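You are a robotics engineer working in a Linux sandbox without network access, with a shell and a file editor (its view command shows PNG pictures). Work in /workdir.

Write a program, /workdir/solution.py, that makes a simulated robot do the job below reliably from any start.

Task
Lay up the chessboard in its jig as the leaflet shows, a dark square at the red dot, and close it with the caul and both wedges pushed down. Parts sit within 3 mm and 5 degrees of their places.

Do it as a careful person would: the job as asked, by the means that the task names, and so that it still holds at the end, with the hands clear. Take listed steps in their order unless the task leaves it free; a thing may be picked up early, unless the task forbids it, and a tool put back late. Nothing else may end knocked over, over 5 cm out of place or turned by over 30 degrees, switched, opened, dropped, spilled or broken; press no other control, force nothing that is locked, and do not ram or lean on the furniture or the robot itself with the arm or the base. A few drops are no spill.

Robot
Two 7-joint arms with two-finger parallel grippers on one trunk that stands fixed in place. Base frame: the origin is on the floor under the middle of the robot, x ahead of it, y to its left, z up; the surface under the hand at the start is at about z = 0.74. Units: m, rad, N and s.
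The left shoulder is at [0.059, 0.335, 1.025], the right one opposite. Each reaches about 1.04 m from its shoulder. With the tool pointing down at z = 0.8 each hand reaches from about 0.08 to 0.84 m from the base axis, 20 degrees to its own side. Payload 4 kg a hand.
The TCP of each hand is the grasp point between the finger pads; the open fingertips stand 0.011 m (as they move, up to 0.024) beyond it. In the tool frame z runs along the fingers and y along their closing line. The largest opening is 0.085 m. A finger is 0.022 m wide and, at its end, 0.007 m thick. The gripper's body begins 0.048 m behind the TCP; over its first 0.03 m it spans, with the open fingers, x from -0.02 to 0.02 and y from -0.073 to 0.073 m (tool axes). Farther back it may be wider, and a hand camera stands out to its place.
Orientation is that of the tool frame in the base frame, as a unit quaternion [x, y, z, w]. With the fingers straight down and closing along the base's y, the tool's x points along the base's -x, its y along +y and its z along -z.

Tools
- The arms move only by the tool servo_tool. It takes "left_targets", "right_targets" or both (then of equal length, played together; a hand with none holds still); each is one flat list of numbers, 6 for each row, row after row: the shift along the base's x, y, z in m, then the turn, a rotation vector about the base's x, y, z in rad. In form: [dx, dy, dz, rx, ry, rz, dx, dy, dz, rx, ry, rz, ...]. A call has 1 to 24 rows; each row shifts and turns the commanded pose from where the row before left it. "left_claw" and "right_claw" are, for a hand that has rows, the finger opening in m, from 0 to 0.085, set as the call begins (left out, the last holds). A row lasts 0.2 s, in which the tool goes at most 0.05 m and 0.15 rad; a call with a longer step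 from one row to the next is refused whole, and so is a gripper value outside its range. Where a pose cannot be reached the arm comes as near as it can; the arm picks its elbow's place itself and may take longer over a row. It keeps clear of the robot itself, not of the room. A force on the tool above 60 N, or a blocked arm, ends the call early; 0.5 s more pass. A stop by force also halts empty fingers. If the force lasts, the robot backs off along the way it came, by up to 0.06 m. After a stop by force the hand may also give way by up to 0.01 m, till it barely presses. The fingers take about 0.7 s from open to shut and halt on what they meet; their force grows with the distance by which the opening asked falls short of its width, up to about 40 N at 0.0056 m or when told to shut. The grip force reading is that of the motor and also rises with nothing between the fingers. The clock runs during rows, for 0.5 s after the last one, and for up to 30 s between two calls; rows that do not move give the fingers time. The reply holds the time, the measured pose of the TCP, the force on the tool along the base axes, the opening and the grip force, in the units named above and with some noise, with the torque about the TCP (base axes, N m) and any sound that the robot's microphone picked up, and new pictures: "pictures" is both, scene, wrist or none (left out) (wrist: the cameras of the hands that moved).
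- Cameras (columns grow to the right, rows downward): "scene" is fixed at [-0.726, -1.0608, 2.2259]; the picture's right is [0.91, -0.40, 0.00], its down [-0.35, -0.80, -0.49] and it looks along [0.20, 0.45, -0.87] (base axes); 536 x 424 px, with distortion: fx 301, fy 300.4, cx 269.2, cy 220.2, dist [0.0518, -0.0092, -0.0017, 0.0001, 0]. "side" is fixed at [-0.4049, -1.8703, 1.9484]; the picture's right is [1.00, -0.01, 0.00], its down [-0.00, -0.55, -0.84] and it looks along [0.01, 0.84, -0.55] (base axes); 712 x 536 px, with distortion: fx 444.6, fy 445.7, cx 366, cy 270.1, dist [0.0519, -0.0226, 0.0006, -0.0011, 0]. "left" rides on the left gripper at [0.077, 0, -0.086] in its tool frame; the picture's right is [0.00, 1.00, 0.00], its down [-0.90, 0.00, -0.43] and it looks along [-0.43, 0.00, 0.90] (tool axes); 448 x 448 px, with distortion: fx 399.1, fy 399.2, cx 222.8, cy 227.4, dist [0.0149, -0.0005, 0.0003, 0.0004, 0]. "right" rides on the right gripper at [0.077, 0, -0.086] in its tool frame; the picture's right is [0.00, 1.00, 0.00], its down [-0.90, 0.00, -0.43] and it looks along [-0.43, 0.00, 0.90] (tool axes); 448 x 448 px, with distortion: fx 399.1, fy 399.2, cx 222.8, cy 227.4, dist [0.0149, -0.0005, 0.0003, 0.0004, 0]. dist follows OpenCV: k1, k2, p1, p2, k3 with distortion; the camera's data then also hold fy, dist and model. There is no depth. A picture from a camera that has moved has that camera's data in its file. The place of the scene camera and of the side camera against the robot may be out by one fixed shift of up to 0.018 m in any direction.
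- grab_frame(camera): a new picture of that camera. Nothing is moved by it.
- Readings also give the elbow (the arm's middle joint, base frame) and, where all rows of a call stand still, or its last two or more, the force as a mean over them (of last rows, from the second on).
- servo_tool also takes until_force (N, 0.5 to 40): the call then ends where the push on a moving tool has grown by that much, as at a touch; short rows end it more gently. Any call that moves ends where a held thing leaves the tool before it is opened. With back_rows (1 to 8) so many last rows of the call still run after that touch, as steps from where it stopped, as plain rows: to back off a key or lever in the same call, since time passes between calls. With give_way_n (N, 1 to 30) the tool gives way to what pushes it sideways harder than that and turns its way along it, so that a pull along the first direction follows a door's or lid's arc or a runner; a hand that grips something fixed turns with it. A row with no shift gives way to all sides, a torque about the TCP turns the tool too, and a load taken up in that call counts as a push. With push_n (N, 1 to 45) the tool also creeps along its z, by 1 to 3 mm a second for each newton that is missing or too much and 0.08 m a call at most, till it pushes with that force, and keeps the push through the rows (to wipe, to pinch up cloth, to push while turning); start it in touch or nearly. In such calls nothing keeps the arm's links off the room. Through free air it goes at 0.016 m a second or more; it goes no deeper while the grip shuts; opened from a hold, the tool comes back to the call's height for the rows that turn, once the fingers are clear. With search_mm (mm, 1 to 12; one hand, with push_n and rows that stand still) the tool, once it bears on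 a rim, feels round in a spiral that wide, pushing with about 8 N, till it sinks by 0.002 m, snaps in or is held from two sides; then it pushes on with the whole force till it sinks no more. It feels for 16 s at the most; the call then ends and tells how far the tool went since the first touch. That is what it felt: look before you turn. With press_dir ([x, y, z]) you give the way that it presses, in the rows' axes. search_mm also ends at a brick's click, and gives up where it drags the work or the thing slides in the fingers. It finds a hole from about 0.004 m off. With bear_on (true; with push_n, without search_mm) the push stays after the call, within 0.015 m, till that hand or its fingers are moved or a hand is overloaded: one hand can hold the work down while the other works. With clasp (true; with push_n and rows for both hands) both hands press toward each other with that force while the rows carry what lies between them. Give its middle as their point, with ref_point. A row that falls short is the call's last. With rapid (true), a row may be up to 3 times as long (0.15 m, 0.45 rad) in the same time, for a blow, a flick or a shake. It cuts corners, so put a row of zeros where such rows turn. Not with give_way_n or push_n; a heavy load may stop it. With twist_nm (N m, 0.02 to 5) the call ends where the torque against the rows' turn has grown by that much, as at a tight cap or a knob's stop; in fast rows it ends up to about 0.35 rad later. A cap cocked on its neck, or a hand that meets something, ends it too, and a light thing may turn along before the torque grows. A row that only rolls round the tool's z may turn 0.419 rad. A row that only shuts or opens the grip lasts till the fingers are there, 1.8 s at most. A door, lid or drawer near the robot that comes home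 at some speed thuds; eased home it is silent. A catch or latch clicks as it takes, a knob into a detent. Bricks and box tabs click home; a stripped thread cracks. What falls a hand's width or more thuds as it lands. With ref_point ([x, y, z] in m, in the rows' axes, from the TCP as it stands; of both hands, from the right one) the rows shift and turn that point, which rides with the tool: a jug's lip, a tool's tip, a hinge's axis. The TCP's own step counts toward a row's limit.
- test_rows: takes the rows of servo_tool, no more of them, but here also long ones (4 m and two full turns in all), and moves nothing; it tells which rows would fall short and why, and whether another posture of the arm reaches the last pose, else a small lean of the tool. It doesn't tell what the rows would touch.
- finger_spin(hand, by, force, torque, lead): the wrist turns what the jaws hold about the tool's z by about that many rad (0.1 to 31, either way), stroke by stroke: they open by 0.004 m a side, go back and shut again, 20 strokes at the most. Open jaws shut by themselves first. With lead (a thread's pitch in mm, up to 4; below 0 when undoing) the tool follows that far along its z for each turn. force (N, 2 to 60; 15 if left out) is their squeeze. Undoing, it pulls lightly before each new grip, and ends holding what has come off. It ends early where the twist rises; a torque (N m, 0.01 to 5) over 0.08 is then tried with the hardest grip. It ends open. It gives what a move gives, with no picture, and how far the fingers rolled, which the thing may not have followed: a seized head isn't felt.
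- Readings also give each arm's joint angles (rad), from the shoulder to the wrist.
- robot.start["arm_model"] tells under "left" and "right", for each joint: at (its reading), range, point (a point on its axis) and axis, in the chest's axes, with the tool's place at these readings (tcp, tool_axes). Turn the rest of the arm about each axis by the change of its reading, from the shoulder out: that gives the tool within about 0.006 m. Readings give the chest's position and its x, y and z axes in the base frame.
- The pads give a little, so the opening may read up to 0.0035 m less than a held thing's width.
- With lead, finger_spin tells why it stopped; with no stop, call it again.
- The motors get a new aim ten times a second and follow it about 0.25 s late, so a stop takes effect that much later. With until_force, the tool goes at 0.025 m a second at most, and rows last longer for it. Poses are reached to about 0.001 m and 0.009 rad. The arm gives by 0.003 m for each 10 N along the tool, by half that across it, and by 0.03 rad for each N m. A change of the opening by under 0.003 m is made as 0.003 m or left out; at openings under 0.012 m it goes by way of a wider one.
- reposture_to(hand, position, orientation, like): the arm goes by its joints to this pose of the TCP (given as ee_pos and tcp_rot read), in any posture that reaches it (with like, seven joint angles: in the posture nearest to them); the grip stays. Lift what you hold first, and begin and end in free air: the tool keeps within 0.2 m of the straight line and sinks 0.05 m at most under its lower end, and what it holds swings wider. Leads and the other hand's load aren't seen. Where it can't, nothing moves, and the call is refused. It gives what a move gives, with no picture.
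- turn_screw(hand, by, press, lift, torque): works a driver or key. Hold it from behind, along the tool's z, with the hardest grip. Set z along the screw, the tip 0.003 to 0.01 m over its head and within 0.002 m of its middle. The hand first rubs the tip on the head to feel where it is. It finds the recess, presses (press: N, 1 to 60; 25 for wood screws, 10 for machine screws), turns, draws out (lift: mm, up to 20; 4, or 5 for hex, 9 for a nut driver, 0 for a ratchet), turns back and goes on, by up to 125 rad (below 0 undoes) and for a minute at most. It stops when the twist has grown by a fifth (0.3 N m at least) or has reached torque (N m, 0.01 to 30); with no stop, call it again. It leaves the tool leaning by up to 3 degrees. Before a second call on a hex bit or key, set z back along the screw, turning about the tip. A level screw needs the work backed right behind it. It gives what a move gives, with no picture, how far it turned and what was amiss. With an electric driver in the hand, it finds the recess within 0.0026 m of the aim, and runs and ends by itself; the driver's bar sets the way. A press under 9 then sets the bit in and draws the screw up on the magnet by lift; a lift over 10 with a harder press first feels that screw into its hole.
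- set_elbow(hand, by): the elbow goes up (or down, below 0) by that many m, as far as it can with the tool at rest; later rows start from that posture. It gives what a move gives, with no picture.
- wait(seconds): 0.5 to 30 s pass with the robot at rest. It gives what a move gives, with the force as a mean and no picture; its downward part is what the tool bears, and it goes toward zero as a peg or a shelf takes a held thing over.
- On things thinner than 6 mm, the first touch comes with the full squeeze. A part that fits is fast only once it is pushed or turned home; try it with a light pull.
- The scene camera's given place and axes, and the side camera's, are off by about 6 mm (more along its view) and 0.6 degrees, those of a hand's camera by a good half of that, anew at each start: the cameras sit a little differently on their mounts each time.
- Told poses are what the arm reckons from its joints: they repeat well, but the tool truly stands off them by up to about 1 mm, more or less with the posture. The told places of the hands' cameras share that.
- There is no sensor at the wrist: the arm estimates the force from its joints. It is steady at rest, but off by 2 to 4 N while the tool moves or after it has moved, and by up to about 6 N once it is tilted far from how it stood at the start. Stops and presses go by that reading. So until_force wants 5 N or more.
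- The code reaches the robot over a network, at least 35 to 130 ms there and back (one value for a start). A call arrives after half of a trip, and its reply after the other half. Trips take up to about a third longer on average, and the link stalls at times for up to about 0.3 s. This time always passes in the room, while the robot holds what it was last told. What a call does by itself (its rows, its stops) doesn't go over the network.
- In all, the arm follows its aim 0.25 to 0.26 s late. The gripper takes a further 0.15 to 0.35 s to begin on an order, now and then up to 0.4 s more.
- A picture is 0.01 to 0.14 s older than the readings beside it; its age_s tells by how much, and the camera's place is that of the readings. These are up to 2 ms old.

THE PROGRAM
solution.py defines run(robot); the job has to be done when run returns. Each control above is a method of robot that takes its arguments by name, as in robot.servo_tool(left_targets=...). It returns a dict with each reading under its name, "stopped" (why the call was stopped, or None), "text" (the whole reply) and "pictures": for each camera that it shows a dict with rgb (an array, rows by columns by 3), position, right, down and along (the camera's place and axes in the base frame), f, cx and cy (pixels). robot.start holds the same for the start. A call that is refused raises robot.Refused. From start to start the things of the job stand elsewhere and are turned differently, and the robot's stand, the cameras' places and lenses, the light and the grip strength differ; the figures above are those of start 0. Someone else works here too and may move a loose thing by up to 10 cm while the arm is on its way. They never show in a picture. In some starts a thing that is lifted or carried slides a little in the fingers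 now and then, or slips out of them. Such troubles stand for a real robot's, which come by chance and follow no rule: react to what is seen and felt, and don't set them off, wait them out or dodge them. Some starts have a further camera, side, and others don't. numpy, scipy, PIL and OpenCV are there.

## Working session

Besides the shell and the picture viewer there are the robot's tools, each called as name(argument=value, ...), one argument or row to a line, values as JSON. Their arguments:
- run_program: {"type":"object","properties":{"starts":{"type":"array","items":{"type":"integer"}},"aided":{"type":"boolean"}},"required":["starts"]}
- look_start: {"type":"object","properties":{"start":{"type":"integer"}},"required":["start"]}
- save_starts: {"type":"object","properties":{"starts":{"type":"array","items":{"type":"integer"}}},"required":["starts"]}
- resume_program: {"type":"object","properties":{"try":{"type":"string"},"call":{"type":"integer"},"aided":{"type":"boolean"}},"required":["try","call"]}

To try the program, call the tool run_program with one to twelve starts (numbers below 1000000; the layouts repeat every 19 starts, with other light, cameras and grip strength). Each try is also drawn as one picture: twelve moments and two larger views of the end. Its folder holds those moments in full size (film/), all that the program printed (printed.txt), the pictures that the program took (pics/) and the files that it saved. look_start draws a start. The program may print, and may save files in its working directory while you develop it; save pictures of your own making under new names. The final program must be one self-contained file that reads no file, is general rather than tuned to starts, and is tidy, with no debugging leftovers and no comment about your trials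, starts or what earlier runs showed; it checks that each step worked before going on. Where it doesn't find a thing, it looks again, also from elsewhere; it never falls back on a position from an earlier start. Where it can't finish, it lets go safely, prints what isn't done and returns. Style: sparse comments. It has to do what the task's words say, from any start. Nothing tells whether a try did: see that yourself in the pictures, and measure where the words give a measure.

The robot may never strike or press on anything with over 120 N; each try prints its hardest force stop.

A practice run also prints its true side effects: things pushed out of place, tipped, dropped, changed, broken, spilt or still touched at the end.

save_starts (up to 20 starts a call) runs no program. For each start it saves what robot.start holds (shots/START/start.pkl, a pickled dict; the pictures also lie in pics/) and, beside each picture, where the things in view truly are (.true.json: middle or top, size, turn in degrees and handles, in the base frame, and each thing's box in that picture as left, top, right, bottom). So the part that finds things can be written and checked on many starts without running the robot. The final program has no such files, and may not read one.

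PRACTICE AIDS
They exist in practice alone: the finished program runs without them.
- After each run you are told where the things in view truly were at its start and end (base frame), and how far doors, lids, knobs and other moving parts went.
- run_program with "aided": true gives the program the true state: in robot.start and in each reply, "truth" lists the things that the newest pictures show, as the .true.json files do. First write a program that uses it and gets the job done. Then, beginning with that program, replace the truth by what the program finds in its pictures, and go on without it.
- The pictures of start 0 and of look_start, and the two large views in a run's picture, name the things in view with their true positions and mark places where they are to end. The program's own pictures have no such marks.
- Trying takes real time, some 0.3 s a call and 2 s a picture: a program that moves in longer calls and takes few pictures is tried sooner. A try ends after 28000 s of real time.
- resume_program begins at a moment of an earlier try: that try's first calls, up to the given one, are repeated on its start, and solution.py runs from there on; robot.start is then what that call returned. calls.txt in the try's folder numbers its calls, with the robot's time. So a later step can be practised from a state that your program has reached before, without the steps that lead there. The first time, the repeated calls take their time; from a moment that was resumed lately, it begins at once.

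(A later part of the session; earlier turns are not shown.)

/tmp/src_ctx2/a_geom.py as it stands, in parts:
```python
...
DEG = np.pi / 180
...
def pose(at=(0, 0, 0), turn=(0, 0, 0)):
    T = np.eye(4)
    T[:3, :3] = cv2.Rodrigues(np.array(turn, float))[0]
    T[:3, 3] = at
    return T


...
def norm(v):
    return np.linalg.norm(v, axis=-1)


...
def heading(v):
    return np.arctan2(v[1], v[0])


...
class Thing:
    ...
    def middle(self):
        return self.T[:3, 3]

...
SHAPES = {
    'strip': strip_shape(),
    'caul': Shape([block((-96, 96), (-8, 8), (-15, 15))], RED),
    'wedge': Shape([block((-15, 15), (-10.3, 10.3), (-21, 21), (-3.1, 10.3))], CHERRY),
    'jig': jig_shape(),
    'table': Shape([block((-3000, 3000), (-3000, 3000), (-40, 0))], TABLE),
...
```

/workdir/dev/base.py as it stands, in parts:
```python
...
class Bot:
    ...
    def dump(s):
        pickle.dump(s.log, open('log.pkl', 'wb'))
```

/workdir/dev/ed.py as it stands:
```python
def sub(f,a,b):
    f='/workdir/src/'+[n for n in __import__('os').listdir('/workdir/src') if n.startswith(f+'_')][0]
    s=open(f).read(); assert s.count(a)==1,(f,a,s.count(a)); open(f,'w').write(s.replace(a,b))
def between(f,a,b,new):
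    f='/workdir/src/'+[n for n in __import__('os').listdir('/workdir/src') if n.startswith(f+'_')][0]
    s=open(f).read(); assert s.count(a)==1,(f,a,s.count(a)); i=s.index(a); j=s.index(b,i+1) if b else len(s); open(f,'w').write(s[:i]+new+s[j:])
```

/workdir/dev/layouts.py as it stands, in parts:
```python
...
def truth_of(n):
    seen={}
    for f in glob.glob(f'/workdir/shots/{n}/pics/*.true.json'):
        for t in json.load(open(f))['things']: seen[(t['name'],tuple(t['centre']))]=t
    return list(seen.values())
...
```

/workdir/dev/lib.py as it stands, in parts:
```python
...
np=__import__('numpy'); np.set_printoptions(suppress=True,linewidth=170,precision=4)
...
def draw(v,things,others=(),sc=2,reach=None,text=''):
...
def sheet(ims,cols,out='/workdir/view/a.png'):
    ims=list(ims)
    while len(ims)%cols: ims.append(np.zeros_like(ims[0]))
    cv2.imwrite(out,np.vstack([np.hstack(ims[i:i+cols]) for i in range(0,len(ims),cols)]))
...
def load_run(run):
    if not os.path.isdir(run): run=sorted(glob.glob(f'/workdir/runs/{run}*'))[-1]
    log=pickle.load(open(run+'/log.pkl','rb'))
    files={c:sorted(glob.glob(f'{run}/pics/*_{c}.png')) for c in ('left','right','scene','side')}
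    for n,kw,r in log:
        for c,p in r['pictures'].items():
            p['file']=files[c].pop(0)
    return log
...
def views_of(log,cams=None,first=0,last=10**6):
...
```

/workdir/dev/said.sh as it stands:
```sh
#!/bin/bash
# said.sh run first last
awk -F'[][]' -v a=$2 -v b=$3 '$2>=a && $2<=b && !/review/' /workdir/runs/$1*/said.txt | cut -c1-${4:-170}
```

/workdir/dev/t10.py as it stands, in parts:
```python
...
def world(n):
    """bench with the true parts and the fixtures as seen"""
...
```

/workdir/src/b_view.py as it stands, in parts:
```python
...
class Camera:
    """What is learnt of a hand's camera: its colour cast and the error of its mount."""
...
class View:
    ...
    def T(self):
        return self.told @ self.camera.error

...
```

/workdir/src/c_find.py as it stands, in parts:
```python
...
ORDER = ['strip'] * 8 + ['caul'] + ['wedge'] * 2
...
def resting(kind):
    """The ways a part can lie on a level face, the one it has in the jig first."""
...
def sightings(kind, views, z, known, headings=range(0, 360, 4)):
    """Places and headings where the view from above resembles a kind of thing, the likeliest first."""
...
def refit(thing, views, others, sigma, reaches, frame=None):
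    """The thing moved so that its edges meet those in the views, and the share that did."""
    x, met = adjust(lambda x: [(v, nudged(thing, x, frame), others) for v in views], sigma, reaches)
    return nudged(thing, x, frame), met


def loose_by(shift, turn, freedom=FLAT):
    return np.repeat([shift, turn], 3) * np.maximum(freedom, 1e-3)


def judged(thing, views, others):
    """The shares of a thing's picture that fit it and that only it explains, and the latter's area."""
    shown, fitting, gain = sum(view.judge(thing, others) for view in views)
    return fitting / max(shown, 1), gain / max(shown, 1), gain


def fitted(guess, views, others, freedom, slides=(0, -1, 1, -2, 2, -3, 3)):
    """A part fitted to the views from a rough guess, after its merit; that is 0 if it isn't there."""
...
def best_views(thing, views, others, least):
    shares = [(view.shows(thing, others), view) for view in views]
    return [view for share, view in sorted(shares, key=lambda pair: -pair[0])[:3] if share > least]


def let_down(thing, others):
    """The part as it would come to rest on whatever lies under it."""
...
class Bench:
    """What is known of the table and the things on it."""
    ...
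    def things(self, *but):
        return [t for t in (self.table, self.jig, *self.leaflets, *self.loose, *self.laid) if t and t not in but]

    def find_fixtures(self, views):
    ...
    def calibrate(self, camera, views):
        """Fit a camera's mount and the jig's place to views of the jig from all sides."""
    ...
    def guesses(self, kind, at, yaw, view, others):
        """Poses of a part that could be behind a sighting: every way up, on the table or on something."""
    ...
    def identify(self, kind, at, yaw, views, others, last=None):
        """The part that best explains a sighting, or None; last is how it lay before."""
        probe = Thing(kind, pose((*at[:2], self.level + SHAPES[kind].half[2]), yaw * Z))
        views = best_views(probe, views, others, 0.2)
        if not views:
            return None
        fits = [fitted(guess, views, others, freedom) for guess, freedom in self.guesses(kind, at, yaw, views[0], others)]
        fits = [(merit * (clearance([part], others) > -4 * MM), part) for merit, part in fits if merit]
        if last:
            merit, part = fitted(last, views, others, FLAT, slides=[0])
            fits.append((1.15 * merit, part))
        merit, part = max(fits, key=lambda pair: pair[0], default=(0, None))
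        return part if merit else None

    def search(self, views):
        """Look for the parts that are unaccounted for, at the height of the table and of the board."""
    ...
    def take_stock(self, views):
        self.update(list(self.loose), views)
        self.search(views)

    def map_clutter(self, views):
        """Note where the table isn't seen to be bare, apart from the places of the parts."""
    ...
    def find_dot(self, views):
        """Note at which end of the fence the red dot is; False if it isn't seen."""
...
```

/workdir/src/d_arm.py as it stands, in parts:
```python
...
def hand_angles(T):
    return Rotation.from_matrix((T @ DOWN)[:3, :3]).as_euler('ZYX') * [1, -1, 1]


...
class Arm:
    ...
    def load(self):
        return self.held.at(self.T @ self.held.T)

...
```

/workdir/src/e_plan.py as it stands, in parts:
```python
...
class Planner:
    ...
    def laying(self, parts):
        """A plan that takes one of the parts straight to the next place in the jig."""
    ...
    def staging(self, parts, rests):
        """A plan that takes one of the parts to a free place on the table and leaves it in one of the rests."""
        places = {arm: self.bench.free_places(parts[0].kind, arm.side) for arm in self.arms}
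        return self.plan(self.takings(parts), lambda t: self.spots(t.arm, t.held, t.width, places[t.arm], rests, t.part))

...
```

View /workdir/view/a.png

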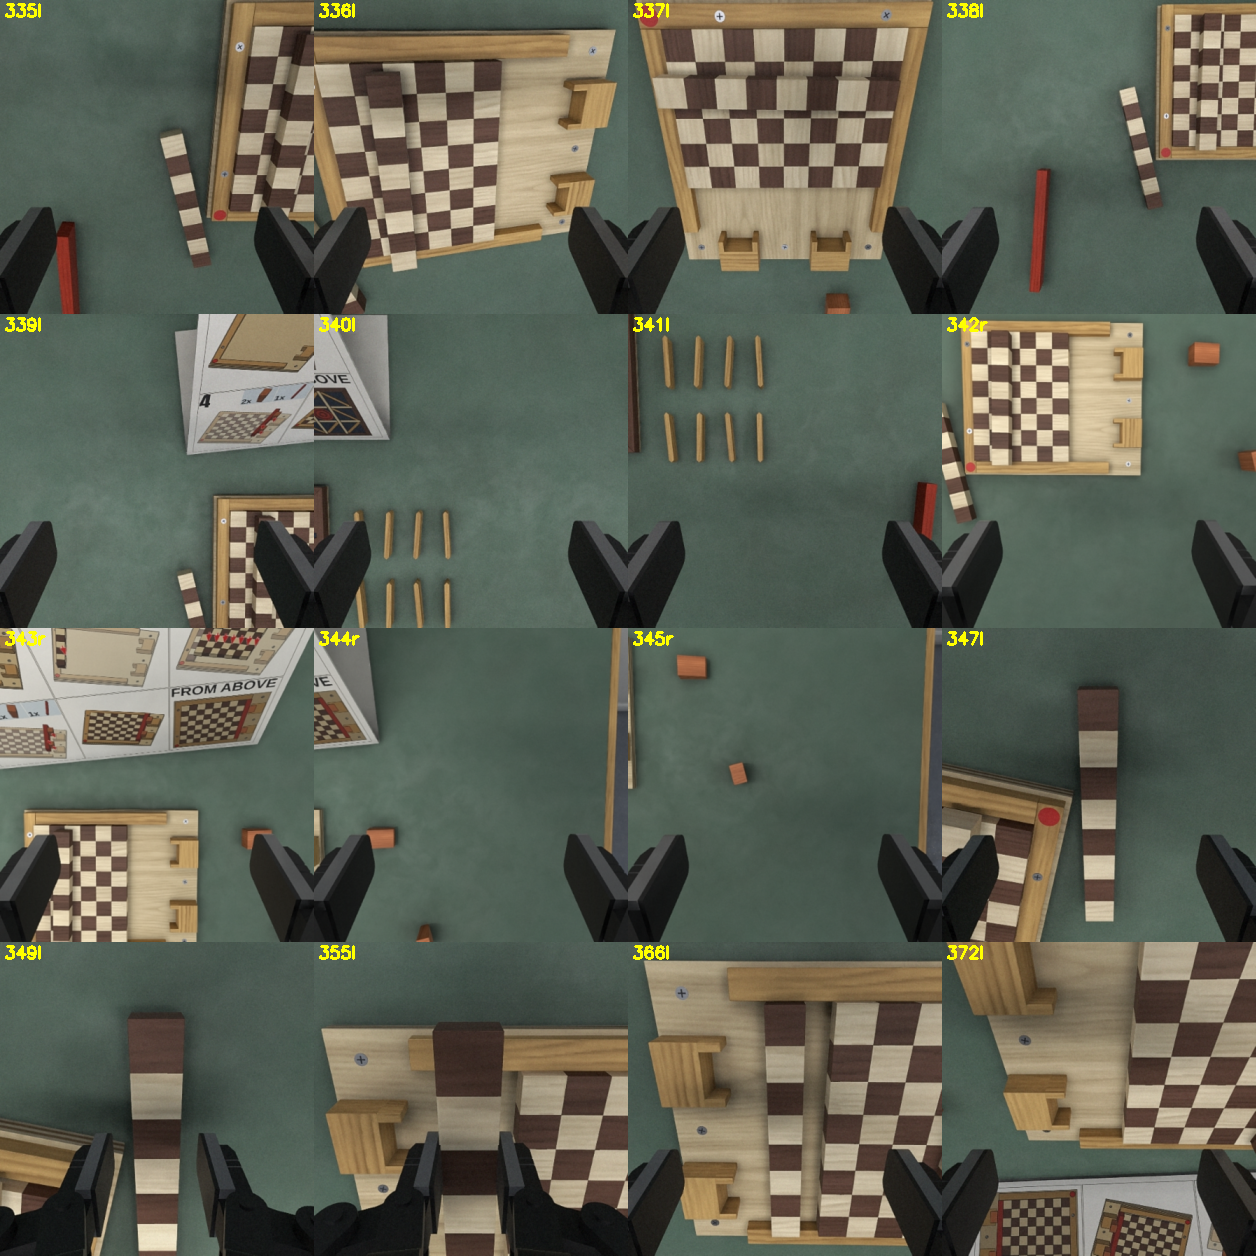

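```bash
cd /workdir; cat > dev/hb.py <<'EOF'
# harness: rebuild a calibrated bench from a run's log
exec(open('/workdir/dev/layouts.py').read().split("if __name__")[0])
import re
VERB=[False]
def say(*a):
    if VERB[0]: print(*a)
def rundir(run): return run if os.path.isdir(run) else sorted(glob.glob(f'/workdir/runs/{run}*'))[-1]
def bench_of(run):
    run=rundir(run); log=load_run(run); said=open(run+'/said.txt').read()
    n=int(re.findall(r'\[(\d+)\] found',said)[0])
    cache=f'/tmp/hb_{os.path.basename(run)}.pkl'
    if os.path.exists(cache): J,C,d,LF,CL=pickle.load(open(cache,'rb'))
    else:
        V,cams=views_of(log,first=max(1,n-21),last=n); b=Bench(); b.find_fixtures(list(V.values()))
        for h in ('right','left'): b.calibrate(cams[h],[v for v in V.values() if v.arm==h])
        b.find_dot(list(V.values())); b.search(list(V.values())); b.map_clutter(list(V.values()))
        J,C,d,LF,CL=b.jig.T,{h:(c.cast,c.error) for h,c in cams.items()},b.dark_end,[t.T for t in b.leaflets],b.clutter; pickle.dump((J,C,d,LF,CL),open(cache,'wb'))
    b=Bench(); b.jig=Thing('jig',J); b.dark_end=d; b.leaflets=[Thing('leaflet',T) for T in LF]; b.clutter=CL; cams={h:Camera() for h in C}
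    for h in C: cams[h].cast,cams[h].error=C[h]
    return b,cams,log
def truth_at(log,i,span=0):
    seen={}
    for r in log[max(i-span,0):i+1]:
        for t in r[2].get('truth',[]): seen[(t['name'],tuple(t['centre']))]=t
    return list(seen.values())
def show(p): return p and (p.kind[0],(p.middle*1000).round().astype(int).tolist(),round(heading(p.T[:3,0])/DEG),p.T[2,:3].round(2).tolist())
EOF
cat > dev/t12.py <<'EOF'
exec(open('/workdir/dev/hb.py').read())
b,cams,log=bench_of('016_start7')
for t in truth_at(log,337): print(t['name'],t['centre'],t['yaw'],t.get('tilt'))
V,_=views_of(log,cams,335,345); b.done=6
for names in (['335l'],['336l','337l'],list(V)[3:]):
    views=[V[n] for n in names]
    for lift in (0,.03,.0345):
        s=sightings('strip',views,b.level+lift+.0135,b.things(b.table,b.jig))
        print(names,lift,[((a*1000).round().tolist(),round(y/DEG),round(c,2)) for a,y,c in s[:5]])
EOF
python dev/t12.py; dev/said.sh 016_start10 255 290; dev/said.sh 016_start9 200 262
```

```text
checkered strip [0.604, -0.094, 0.761] 90.0 0
checkered strip [0.605, -0.046, 0.761] 90.0 0
checkered strip [0.599, -0.009, 0.779] 89.0 0
checkered strip [0.605, -0.022, 0.761] -90.0 0
checkered strip [0.605, 0.026, 0.761] -90.0 0
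checkered strip [0.605, 0.002, 0.761] 90.0 0
checkered strip [0.505, 0.083, 0.749] -76.0 0
checkered strip [0.605, -0.07, 0.761] -90.0 0
red caul [0.377, 0.244, 0.755] -95.0 0
cherry wedge [0.512, -0.393, 0.761] -75.0 0
cherry wedge [0.677, -0.317, 0.747] 90.0 81
leaflet [0.905, -0.097, 0.873] -84.0 0
['335l'] 0 [([504.0, 83.0, 754.0], 12, np.float64(0.2)), ([480.0, 77.0, 754.0], 192, np.float64(0.12)), ([585.0, -25.0, 754.0], 180, np.float64(0.11)), ([612.0, -25.0, 754.0], 356, np.float64(0.11)), ([561.0, -25.0, 754.0], 0, np.float64(0.11))]
['335l'] 0.03 [([598.0, -9.0, 784.0], 180, np.float64(0.13)), ([625.0, -12.0, 784.0], 356, np.float64(0.12)), ([574.0, -9.0, 784.0], 0, np.float64(0.12)), ([550.0, -9.0, 784.0], 180, np.float64(0.1)), ([649.0, -12.0, 784.0], 176, np.float64(0.1))]
['335l'] 0.0345 [([601.0, -5.0, 788.0], 180, np.float64(0.12)), ([625.0, -11.0, 788.0], 356, np.float64(0.1)), ([577.0, -5.0, 788.0], 0, np.float64(0.1)), ([649.0, -8.0, 788.0], 176, np.float64(0.09)), ([550.0, -8.0, 788.0], 180, np.float64(0.08))]
['336l', '337l'] 0 []
['336l', '337l'] 0.03 [([600.0, -10.0, 784.0], 180, np.float64(0.18)), ([624.0, -10.0, 784.0], 0, np.float64(0.05)), ([648.0, -10.0, 784.0], 180, np.float64(0.02))]
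['336l', '337l'] 0.0345 [([599.0, -11.0, 788.0], 180, np.float64(0.16)), ([626.0, -11.0, 788.0], 0, np.float64(0.03))]
['338l', '339l', '340l', '341l', '342r', '343r', '344r', '345r'] 0 [([506.0, 84.0, 754.0], 12, np.float64(0.19)), ([482.0, 78.0, 754.0], 192, np.float64(0.13)), ([458.0, 72.0, 754.0], 12, np.float64(0.03))]
['338l', '339l', '340l', '341l', '342r', '343r', '344r', '345r'] 0.03 [([600.0, -10.0, 784.0], 180, np.float64(0.15)), ([510.0, 86.0, 784.0], 16, np.float64(0.05)), ([624.0, -13.0, 784.0], 356, np.float64(0.04))]
['338l', '339l', '340l', '341l', '342r', '343r', '344r', '345r'] 0.0345 [([600.0, -10.0, 788.0], 180, np.float64(0.13)), ([624.0, -13.0, 788.0], 356, np.float64(0.04))]
[256] lies [-0.  -0.2  0.   0.3]
[257] confirmed strip [-0.4  0.1 -0. ] by left [177.  11.  -0.]
[259] stays 1.0 0.97 [ 0.5 -0.  -0. ]
[267] SETBACK DROPPED strip
[282] stock 7 [('c', [478, 400, 755]), ('w', [674, -485, 761]), ('w', [563, -536, 761])]
[282] SETBACK no strip was found
[204] SETBACK DROPPED strip
[219] stock 5 [('s', [633, 95, 749]), ('s', [875, -458, 749]), ('c', [721, 392, 755]), ('w', [663, -539, 761]), ('w', [545, -597, 761])]
[220] confirmed strip [ 0.   0.3 -0. ] by left [-176.   11.   -0.]
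[222] stays 1.0 0.97 [ 0.3  0.2 -0. ]
[229] in hand 0.95 0.96 [-1.6  0.7  0.8] [ 0.4 -0.   0.2]
[229] jig [-0.3  0.1 -0.1  2.7] 0.9
[234] against [ 1.4 -0.1  1.5] [ 2.4 -2.5  1.4]
[237] down [ 0.  -0.3 -3. ] [-1.  -0.3  6. ]
[240] lies [ -0.3 -17.4   0.    0.7]
[243] poked True [-0.9 24.3  2.8] [-1.1 -4.8  0.2]
[246] lies [ 0.9 -0.3  0.   0.4]
[246] SETBACK no way to take the strip was found
[261] stock 6 [('s', [875, -458, 749]), ('c', [721, 392, 755]), ('w', [663, -539, 761]), ('w', [545, -597, 761])]
[261] SETBACK no way to take the strip was found
```

```bash
cd /workdir; cat > dev/t12.py <<'EOF'
exec(open('/workdir/dev/hb.py').read())
b,cams,log=bench_of('016_start7')
V,_=views_of(log,cams,335,345); b.done=6
views=[V[n] for n in ['336l','337l']]; others=b.things()
at,yaw,_=sightings('strip',views,b.level+.03+.0135,b.things(b.table,b.jig))[0]
true=Thing('strip',pose((.599,-.009,.779),179*DEG*Z))
print(judged(true,views,others), refit(true,views,others,loose_by(.003,.02),(4,2))[1])
for g,fr in b.guesses('strip',at,yaw,views[0],others):
    m,p=fitted(g,views,others,fr); print(show(g),'->',show(p),m,np.round(judged(p,views,others),2))
sheet([draw(v,[true],others,reach=4) for v in views],2)
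EOF
python dev/t12.py
```

```text
(np.float64(0.8951513443597146), np.float64(0.4554230630976409), np.float64(13234.594213617445)) 0.8798283261802575
('s', [582, -8, 749], 180, [0.0, 0.0, 1.0]) -> ('s', [607, -8, 749], 0, [-0.0, 0.0, 1.0]) 0.0 [0. 0. 0.]
('s', [600, -10, 779], 180, [0.0, 0.0, 1.0]) -> ('s', [601, -9, 778], 179, [-0.0, -0.0, 1.0]) 19037.11212299338 [    0.95     0.52 15044.04]
('s', [585, -8, 752], 180, [0.0, 1.0, 0.0]) -> ('s', [589, -9, 752], 179, [-0.0, 1.0, -0.0]) 0.0 [  0.94   0.94 997.13]
('s', [603, -11, 782], 180, [0.0, 1.0, 0.0]) -> ('s', [601, -6, 776], 179, [-0.0, 1.0, -0.0]) 10055.4182931451 [    0.94     0.48 10933.99]
```

View /workdir/view/a.png

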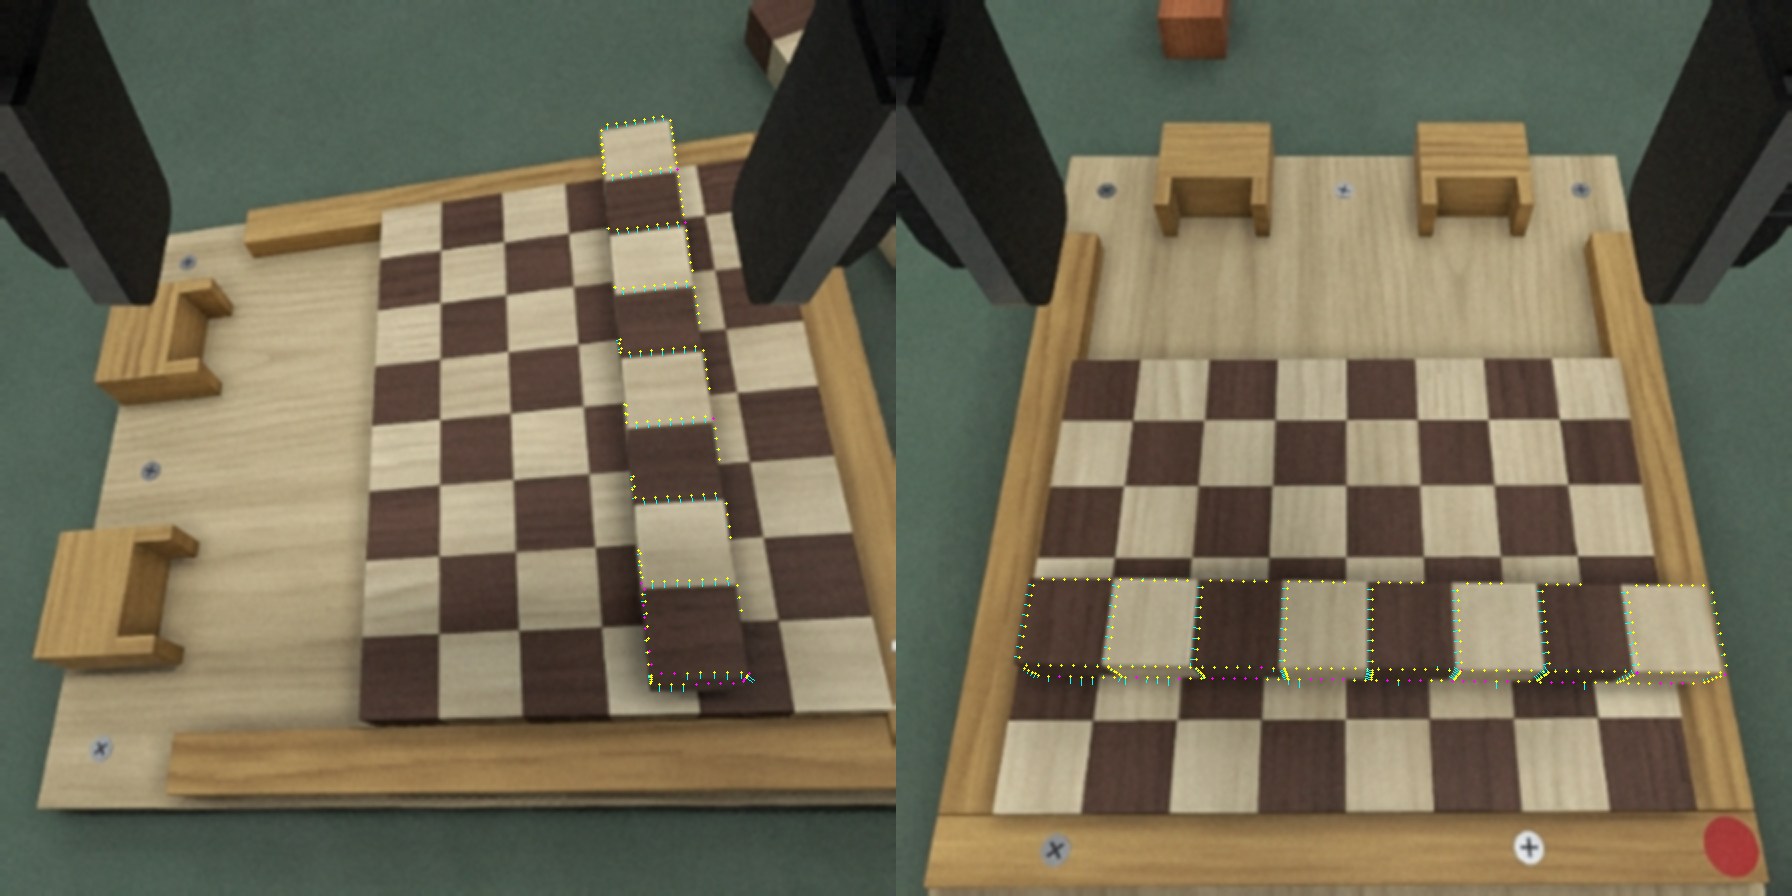

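```bash
cd /workdir; cat > /tmp/e.py <<'EOF'
exec(open('/workdir/dev/ed.py').read())
sub('c',"""        probe = Thing(kind, pose((*at[:2], self.level + SHAPES[kind].half[2]), yaw * Z))
        views = best_views(probe, views, others, 0.2)
""","""        views = best_views(let_down(Thing(kind, pose(at, yaw * Z)), others), views, others, 0.2)
""")
EOF
python /tmp/e.py
cat > dev/t12.py <<'EOF'
exec(open('/workdir/dev/hb.py').read())
# replay the stock-taking after each setback, from the truth-free state
for run in sys.argv[1:]:
    b,cams,log=bench_of(run); said=open(rundir(run)+'/said.txt').read(); n=0
    for m in re.finditer(r'\[(\d+)\] SETBACK (.*)\n(?:.*\n)*?\[(\d+)\] stock (\d+)',said):
        a,z,b.done=int(m.group(1)),int(m.group(3)),int(m.group(4))
        if 'DROP' not in m.group(2) and 'left the tool' not in m.group(2): continue
        V,_=views_of(log,cams,a+1,z); b.loose=[]
        T=[t for t in truth_at(log,z,z-a-1) if t['name'] in('checkered strip','red caul','cherry wedge')]
        T=[t for t in T if not any(norm(np.array(t['centre'])-p.middle)<.004 for p in b.laid)]
        t0=time.time(); views=list(V.values())
        for some in (views[:1],views[1:3],views[3:]): b.take_stock(some)
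        print(run,a,z,m.group(2)[:30],b.done,'%.0fs'%(time.time()-t0))
        for t in T:
            p=min(b.loose,key=lambda p:norm(p.middle-t['centre']),default=None)
            if not p or norm(p.middle-t['centre'])>.004 or t.get('tilt') or t['centre'][2]>.762: print('   ',t['name'],t['centre'],t['yaw'],t.get('tilt'),'->',show(p) if p and norm(p.middle-t['centre'])<.05 else None)
        for p in b.loose:
            if all(norm(p.middle-t['centre'])>.05 for t in T): print('    extra',show(p))
EOF
(python dev/t12.py 016_start7 016_start8 015_start4 015_start1 015_start2 > /tmp/a.txt 2>&1 &  python dev/t12.py 016_start9 016_start10 015_start6 015_start3 015_start5 > /tmp/b.txt 2>&1; wait); cat /tmp/a.txt /tmp/b.txt
```

```text
016_start7 179 184 DROPPED strip 4 8s
    checkered strip [0.668, 0.105, 0.749] 91.0 0 -> None
    checkered strip [0.685, 0.236, 0.749] 92.0 0 -> None
    checkered strip [0.627, -0.272, 0.752] -88.0 90 -> ('s', [629, -272, 752], -1, [0.0, 1.0, 0.0])
    checkered strip [0.64, -0.297, 0.767] -64.0 22 -> ('s', [641, -297, 766], 22, [0.16, 0.32, 0.93])
    red caul [0.377, 0.244, 0.755] -95.0 0 -> None
    cherry wedge [0.512, -0.393, 0.761] -75.0 0 -> None
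    cherry wedge [0.677, -0.317, 0.747] 90.0 81 -> ('w', [678, -318, 750], 0, [0.0, -1.0, 0.0])
016_start7 200 205 DROPPED strip 4 12s
    checkered strip [0.685, 0.236, 0.749] 92.0 0 -> None
    checkered strip [0.627, -0.272, 0.752] 83.0 90 -> ('s', [628, -271, 752], -1, [0.0, 1.0, 0.0])
    checkered strip [0.572, -0.097, 0.768] -100.0 4 -> ('s', [573, -96, 768], -10, [-0.07, 0.0, 1.0])
    red caul [0.377, 0.244, 0.755] -95.0 0 -> None
    cherry wedge [0.512, -0.393, 0.761] -75.0 0 -> None
    cherry wedge [0.677, -0.317, 0.747] 90.0 81 -> None
016_start7 263 278 DROPPED strip 5 12s
    checkered strip [0.599, -0.009, 0.779] 89.0 0 -> ('s', [600, -9, 779], 179, [-0.0, -0.01, 1.0])
    checkered strip [0.627, -0.272, 0.752] 83.0 90 -> ('s', [603, -271, 752], 178, [0.0, -1.0, 0.0])
    cherry wedge [0.677, -0.317, 0.747] 90.0 81 -> ('w', [678, -317, 747], -179, [-0.0, 0.99, 0.17])
016_start7 330 345 DROPPED strip 6 7s
    checkered strip [0.599, -0.009, 0.779] 89.0 0 -> ('s', [600, -9, 779], 179, [-0.0, -0.0, 1.0])
    cherry wedge [0.677, -0.317, 0.747] 90.0 81 -> ('w', [678, -318, 747], -179, [-0.0, 0.99, 0.17])
016_start8 61 66 DROPPED strip 1 12s
    checkered strip [0.58, 0.147, 0.774] 135.0 5 -> ('s', [580, 146, 774], -136, [0.07, 0.05, 1.0])
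    checkered strip [0.643, -0.205, 0.749] -74.0 0 -> None
    checkered strip [0.709, -0.275, 0.749] -91.0 0 -> None
    checkered strip [0.474, -0.325, 0.749] -116.0 0 -> None
    checkered strip [0.676, -0.524, 0.749] -83.0 0 -> None
    red caul [0.697, 0.454, 0.755] 53.0 0 -> None
    cherry wedge [0.463, -0.414, 0.761] -94.0 0 -> None
    cherry wedge [0.668, -0.376, 0.761] -147.0 0 -> None
016_start8 109 115 DROPPED strip 2 9s
    checkered strip [0.602, 0.213, 0.749] -90.0 0 -> None
    checkered strip [0.677, 0.258, 0.749] 92.0 0 -> None
    checkered strip [0.643, -0.205, 0.749] -74.0 0 -> None
    checkered strip [0.709, -0.275, 0.749] -91.0 0 -> None
    checkered strip [0.474, -0.325, 0.749] -116.0 0 -> None
    checkered strip [0.645, -0.053, 0.768] -90.0 4 -> ('s', [646, -54, 768], 0, [0.07, -0.01, 1.0])
    red caul [0.697, 0.454, 0.755] 53.0 0 -> None
    cherry wedge [0.463, -0.414, 0.761] -94.0 0 -> None
    cherry wedge [0.668, -0.376, 0.761] -147.0 0 -> None
016_start8 130 136 DROPPED strip 2 7s
    checkered strip [0.602, 0.213, 0.749] -90.0 0 -> None
    checkered strip [0.677, 0.258, 0.749] 92.0 0 -> None
    checkered strip [0.643, -0.205, 0.749] -74.0 0 -> None
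    checkered strip [0.709, -0.275, 0.749] -91.0 0 -> None
    checkered strip [0.474, -0.325, 0.749] -116.0 0 -> None
    checkered strip [0.64, -0.013, 0.768] -90.0 4 -> ('s', [641, -15, 768], 0, [0.07, -0.01, 1.0])
    red caul [0.697, 0.454, 0.755] 53.0 0 -> None
    cherry wedge [0.463, -0.414, 0.761] -94.0 0 -> None
    cherry wedge [0.668, -0.376, 0.761] -147.0 0 -> None
016_start8 176 181 DROPPED strip 3 5s
    checkered strip [0.602, 0.213, 0.749] -90.0 0 -> None
    checkered strip [0.677, 0.258, 0.749] 92.0 0 -> None
    checkered strip [0.474, -0.325, 0.749] -116.0 0 -> None
    red caul [0.697, 0.454, 0.755] 53.0 0 -> None
    cherry wedge [0.463, -0.414, 0.761] -94.0 0 -> None
    cherry wedge [0.668, -0.376, 0.761] -147.0 0 -> None
016_start8 249 255 DROPPED strip 5 5s
    checkered strip [0.602, 0.213, 0.749] -90.0 0 -> None
    checkered strip [0.677, 0.258, 0.749] 92.0 0 -> None
    checkered strip [0.629, -0.08, 0.767] 97.0 4 -> ('s', [630, -81, 767], -173, [-0.07, 0.01, 1.0])
    red caul [0.697, 0.454, 0.755] 53.0 0 -> None
    cherry wedge [0.463, -0.414, 0.761] -94.0 0 -> None
    cherry wedge [0.668, -0.376, 0.761] -147.0 0 -> None
015_start4 331 336 stopped in row 15 (right hand) 10 1s
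    cherry wedge [0.645, -0.366, 0.747] 4.0 81 -> ('w', [646, -365, 747], 94, [-0.0, 0.99, 0.17])
015_start2 253 258 stopped in row 3 (left hand):  7 3s
    checkered strip [0.592, -0.107, 0.767] 93.0 4 -> ('s', [591, -107, 767], -177, [0.07, 0.0, 1.0])
    red caul [0.46, 0.412, 0.755] 109.0 0 -> None
    cherry wedge [0.432, -0.217, 0.761] 165.0 0 -> None
    cherry wedge [0.678, -0.316, 0.761] -52.0 0 -> None
015_start2 295 300 stopped in row 5 (left hand):  8 1s
    cherry wedge [0.432, -0.217, 0.761] 165.0 0 -> None
    cherry wedge [0.678, -0.316, 0.761] -52.0 0 -> None
016_start9 128 133 DROPPED strip 3 8s
    checkered strip [0.631, 0.152, 0.749] 96.0 0 -> None
    checkered strip [0.608, 0.221, 0.749] 80.0 0 -> None
    checkered strip [0.579, -0.13, 0.77] 94.0 5 -> ('s', [579, -129, 770], -176, [0.1, -0.0, 1.0])
    checkered strip [0.874, -0.46, 0.749] 21.0 0 -> None
    red caul [0.72, 0.39, 0.755] 82.0 0 -> None
    cherry wedge [0.545, -0.598, 0.761] 1.0 0 -> None
    cherry wedge [0.663, -0.541, 0.761] 79.0 0 -> None
016_start9 204 219 DROPPED strip 5 16s
    checkered strip [0.627, 0.016, 0.779] 92.0 0 -> ('s', [628, 17, 779], -178, [0.01, -0.0, 1.0])
016_start10 118 123 DROPPED strip 3 2s
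    checkered strip [0.57, -0.026, 0.779] 129.0 0 -> ('s', [570, -26, 779], -141, [0.0, 0.0, 1.0])
    checkered strip [0.651, 0.322, 0.749] -109.0 0 -> None
    checkered strip [0.582, -0.393, 0.749] -93.0 0 -> None
    checkered strip [0.601, -0.438, 0.749] -90.0 0 -> None
    red caul [0.478, 0.399, 0.755] 85.0 0 -> None
    cherry wedge [0.563, -0.536, 0.761] 164.0 0 -> None
    cherry wedge [0.673, -0.485, 0.761] -152.0 0 -> None
016_start10 190 195 DROPPED strip 5 5s
    checkered strip [0.616, 0.166, 0.749] -93.0 0 -> None
    checkered strip [0.651, 0.322, 0.749] -109.0 0 -> None
    checkered strip [0.623, -0.29, 0.756] -161.0 4 -> ('s', [624, -290, 755], -71, [-0.07, 0.02, 1.0])
    red caul [0.478, 0.399, 0.755] 85.0 0 -> None
    cherry wedge [0.563, -0.536, 0.761] 164.0 0 -> None
    cherry wedge [0.673, -0.485, 0.761] -152.0 0 -> ('w', [675, -500, 761], 75, [-0.0, -0.0, -1.0])
016_start10 267 282 DROPPED strip 7 10s
    checkered strip [0.586, -0.058, 0.779] 144.0 0 -> ('s', [586, -58, 779], -126, [0.0, 0.01, 1.0])
015_start6 56 61 stopped in row 4 (left hand):  1 6s
    checkered strip [0.776, 0.351, 0.749] -96.0 0 -> None
    checkered strip [0.487, -0.218, 0.749] -169.0 0 -> None
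    checkered strip [0.764, -0.262, 0.749] -79.0 0 -> None
    checkered strip [0.598, -0.329, 0.749] -13.0 0 -> None
    checkered strip [0.879, -0.384, 0.749] -111.0 0 -> None
    red caul [0.732, 0.444, 0.755] 73.0 0 -> None
    cherry wedge [0.39, -0.441, 0.761] 117.0 0 -> None
    cherry wedge [0.678, -0.352, 0.761] -164.0 0 -> None
015_start6 317 322 stopped in row 11 (right hand) 9 1s
    cherry wedge [0.398, -0.376, 0.75] 115.0 90 -> ('w', [398, -375, 750], 97, [-0.0, -1.0, -0.0])
    cherry wedge [0.678, -0.352, 0.761] -164.0 0 -> None
015_start6 332 337 stopped in row 6 (right hand): 9 2s
    cherry wedge [0.398, -0.376, 0.75] 115.0 90 -> None
```

```bash
cd /workdir; cat dev/t10.py; grep -n "STAGING\|SETBACK" runs/016_start9/said.txt | head -20; python - <<'EOF'
exec(open('/workdir/dev/layouts.py').read().split("if __name__")[0])
for t in truth_of(9): print(t['name'],t['centre'],t['yaw'])
EOF
python dev/layouts.py
```

```text
exec(open('/workdir/dev/layouts.py').read().split("if __name__")[0])
def say(*a): pass
def world(n):
    """bench with the true parts and the fixtures as seen"""
    f='/workdir/dev/fix.pkl'; F=pickle.load(open(f,'rb')) if os.path.exists(f) else {}
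    if n not in F:
        run=glob.glob(f'/workdir/runs/00[78]_start{n+19}')[0]; V,cams=views_of(load_run(run),first=1); b=Bench(); b.find_fixtures(list(V.values()))
        F[n]=([t.T for t in b.leaflets],b.jig.T); pickle.dump(F,open(f,'wb'))
    b=Bench(); b.leaflets=[Thing('leaflet',T) for T in F[n][0]]
    p=F[n][1][:3,3]; b.jig=Thing('jig',pose((round((p[0]-.005)/.05)*.05+.005,round((p[1]-.038)/.05)*.05+.038,.74)))
    b.loose=[t for t in things_of(truth_of(n)) if t.kind in ORDER]
    r=FakeRobot(start_of(n)); arms=[Arm(r,'left'),Arm(r,'right')]
    for a in arms: a.aim=a.T=a.park; a.joints=next(a.postures(a.park))
    return b,arms,Planner(b,arms)
if __name__=='__main__':
  for n in map(int,sys.argv[1:]):
    b,arms,P=world(n); out=[]; t0=time.time()
    while b.done<11:
        kind=ORDER[b.done]; parts=[p for p in b.loose if p.kind==kind]
        plan=P.laying(parts,arms)
        if not plan: out.append('NONE%s'%[p.middle[:2].tolist() for p in parts]); b.loose.remove(parts[0]); b.done+=1; continue
        t=plan.taking; a=t.arm; G=inverse(t.part.T)@t.T; tip=apply(G,(0,0,finger_reach(t.width)))
        out.append('%s%s(p%.0f o%.0f d%.0f s%.1f)'%(a.name[0],'*' if plan.posture is not None else '',hand_angles(t.T)[1]/DEG,norm(tip[:2])*1000,(t.part.shape.half[2]-tip[2])*1000,(t.opening-t.width)*500))
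        j=a.rehearse([a.aim if plan.posture is None else a.park,*plan.way,t.T],a.joints if plan.posture is None else plan.posture)
        a.joints=P.route(a,t.T,j,plan.goal,t.width,t.held,[t.part])[1]; a.aim=plan.goal
        b.loose.remove(t.part); b.done+=1
    print(n,' '.join(out).replace('p-0','p0').replace('(p0 o0 d9 s7.0)','').replace('p0 ','').replace(' s7.0',''),'%.0fs'%(time.time()-t0),flush=True)
6:[25] SETBACK the strip has moved
37:[128] SETBACK DROPPED strip
60:[204] SETBACK DROPPED strip
71:[246] SETBACK no way to take the strip was found
73:[261] SETBACK no way to take the strip was found
75:[277] SETBACK no way to take the strip was found
77:[293] SETBACK no way to take the strip was found
79:[309] SETBACK no way to take the strip was found
81:[327] SETBACK no way to take the strip was found
83:[343] SETBACK no way to take the strip was found
85:[359] SETBACK no way to take the strip was found
87:[377] SETBACK no way to take the strip was found
89:[393] SETBACK no way to take the strip was found
91:[409] SETBACK no way to take the strip was found
93:[427] SETBACK no way to take the strip was found
95:[445] SETBACK no way to take the strip was found
97:[461] SETBACK no way to take the strip was found
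99:[477] SETBACK no way to take the strip was found
101:[495] SETBACK no way to take the strip was found
103:[511] SETBACK no way to take the strip was found
checkered strip [0.632, 0.095, 0.749] -86.0
checkered strip [0.631, 0.152, 0.749] 96.0
checkered strip [0.608, 0.221, 0.749] 80.0
checkered strip [0.647, 0.314, 0.749] -88.0
checkered strip [0.7, -0.281, 0.749] 91.0
checkered strip [0.617, -0.332, 0.749] 94.0
checkered strip [0.45, -0.436, 0.749] 63.0
checkered strip [0.874, -0.46, 0.749] 21.0
red caul [0.72, 0.39, 0.755] 82.0
cherry wedge [0.545, -0.598, 0.761] 1.0
cherry wedge [0.663, -0.541, 0.761] 79.0
```

View /workdir/view/a.png

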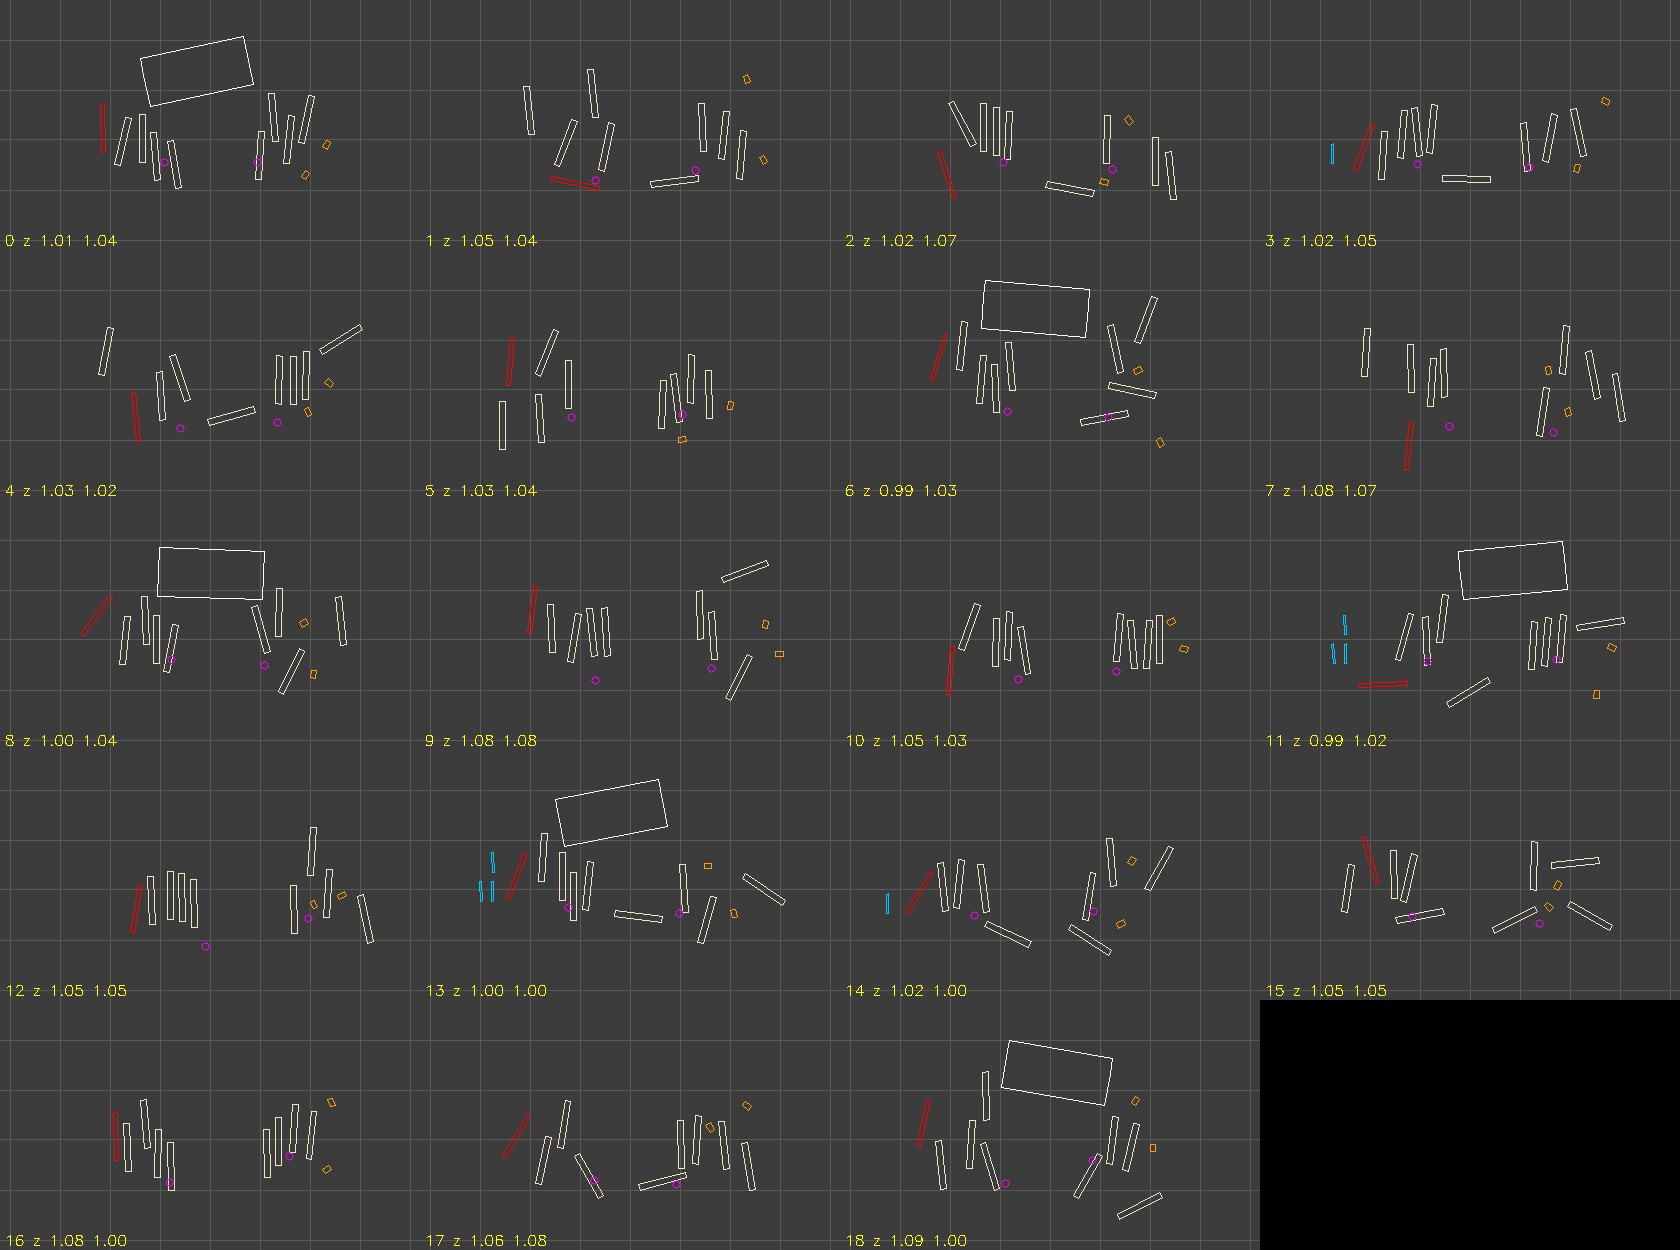

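```bash
cd /workdir; cat > dev/mc.py <<'EOF'
exec(open("/workdir/dev/t10.py").read().split("\nif __name__")[0])
def clutter_of(n,b):
    f='/workdir/dev/clutter.pkl'; F=pickle.load(open(f,'rb')) if os.path.exists(f) else {}
    if n not in F:
        V,cams=views_of(load_run(glob.glob(f'/workdir/runs/00[78]_start{n+19}')[0]),first=1); b.map_clutter(list(V.values())); F[n]=b.clutter; pickle.dump(F,open(f,'wb'))
    b.clutter=F[n]
def desc(plan):
    t=plan.taking; return '%s p%.0f'%(t.arm.name[0],hand_angles(t.T)[1]/DEG)
def play(b,arms,P,verbose=False):
    out=[]
    while b.done<11:
        kind=ORDER[b.done]; parts=[p for p in b.loose if p.kind==kind]
        plan=P.laying(parts)
        if not plan:
            for part in parts:
                plan=P.staging([part],list(resting(kind))[:1])
                if plan: break
            out.append(('stage ' if plan else 'NONE ')+'%s%s%d'%(kind[0],part.middle[:2].round(2),heading(part.T[:3,0])/DEG)); b.loose.remove(part); b.done+=1; continue
        b.loose.remove(plan.taking.part); b.done+=1
    return out
if __name__=='__main__':
  for n in map(int,sys.argv[1:]):
    b,arms,P=world(n); clutter_of(n,b); t0=time.time(); print(n,play(b,arms,P),'%.0fs'%(time.time()-t0),flush=True)
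EOF
python - <<'EOF'
exec(open('/workdir/dev/mc.py').read().split("\nif __name__=='__main__':\n  for")[0])
for n in range(19):
    b,arms,P=world(n); clutter_of(n,b)
EOF
(python dev/mc.py 0 1 2 3 4 5 6 7 8 9 > /tmp/a.txt 2>&1 & python dev/mc.py 10 11 12 13 14 15 16 17 18 > /tmp/b.txt 2>&1; wait); cat /tmp/a.txt /tmp/b.txt
```

```text
0 [] 4s
1 ['stage w[ 0.84 -0.47]21'] 6s
2 [] 3s
3 [] 3s
4 [] 4s
5 [] 3s
6 ['stage s[ 0.88 -0.38]-21'] 4s
7 [] 3s
8 [] 3s
9 ['NONE s[ 0.87 -0.46]111'] 4s
10 [] 5s
11 [] 4s
12 [] 4s
13 [] 3s
14 [] 3s
15 [] 4s
16 [] 3s
17 [] 3s
18 ['stage s[0.78 0.26]1'] 5s
```

```bash
cd /workdir; cat > dev/moves.py <<'EOF'
exec(open('/workdir/dev/layouts.py').read().split("if __name__")[0])
# where the other person put things
for run in sorted(glob.glob('/workdir/runs/01[0-9]*')):
    if not os.path.exists(run+'/log.pkl'): continue
    n=int(run.split('start')[1])%19; log=pickle.load(open(run+'/log.pkl','rb')); T0=truth_of(n); seen=set()
    for i,(nm,kw,r) in enumerate(log[:130]):
        for t in r.get('truth',[]):
            for s in T0:
                d=np.array(t['centre'])-s['centre']
                if s['name']==t['name'] and abs(s['yaw']-t['yaw'])<=1 and abs(d[2])<.001 and .012<norm(d)<.12 and all(norm(np.array(u['centre'])-t['centre'])>.004 for u in T0) and (tuple(s['centre'])) not in seen:
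                    seen.add(tuple(s['centre'])); print(run[14:],i,t['name'],s['centre'],'->',t['centre'],t['yaw'],round(norm(d),3))
EOF
python dev/moves.py
```

```text
012_start0 52 checkered strip [0.69, -0.255, 0.749] -> [0.625, -0.277, 0.749] 95.0 0.069
015_start4 55 checkered strip [0.649, 0.12, 0.749] -> [0.715, 0.165, 0.749] -71.0 0.08
016_start9 25 checkered strip [0.617, -0.332, 0.749] -> [0.562, -0.382, 0.749] 93.0 0.074
```

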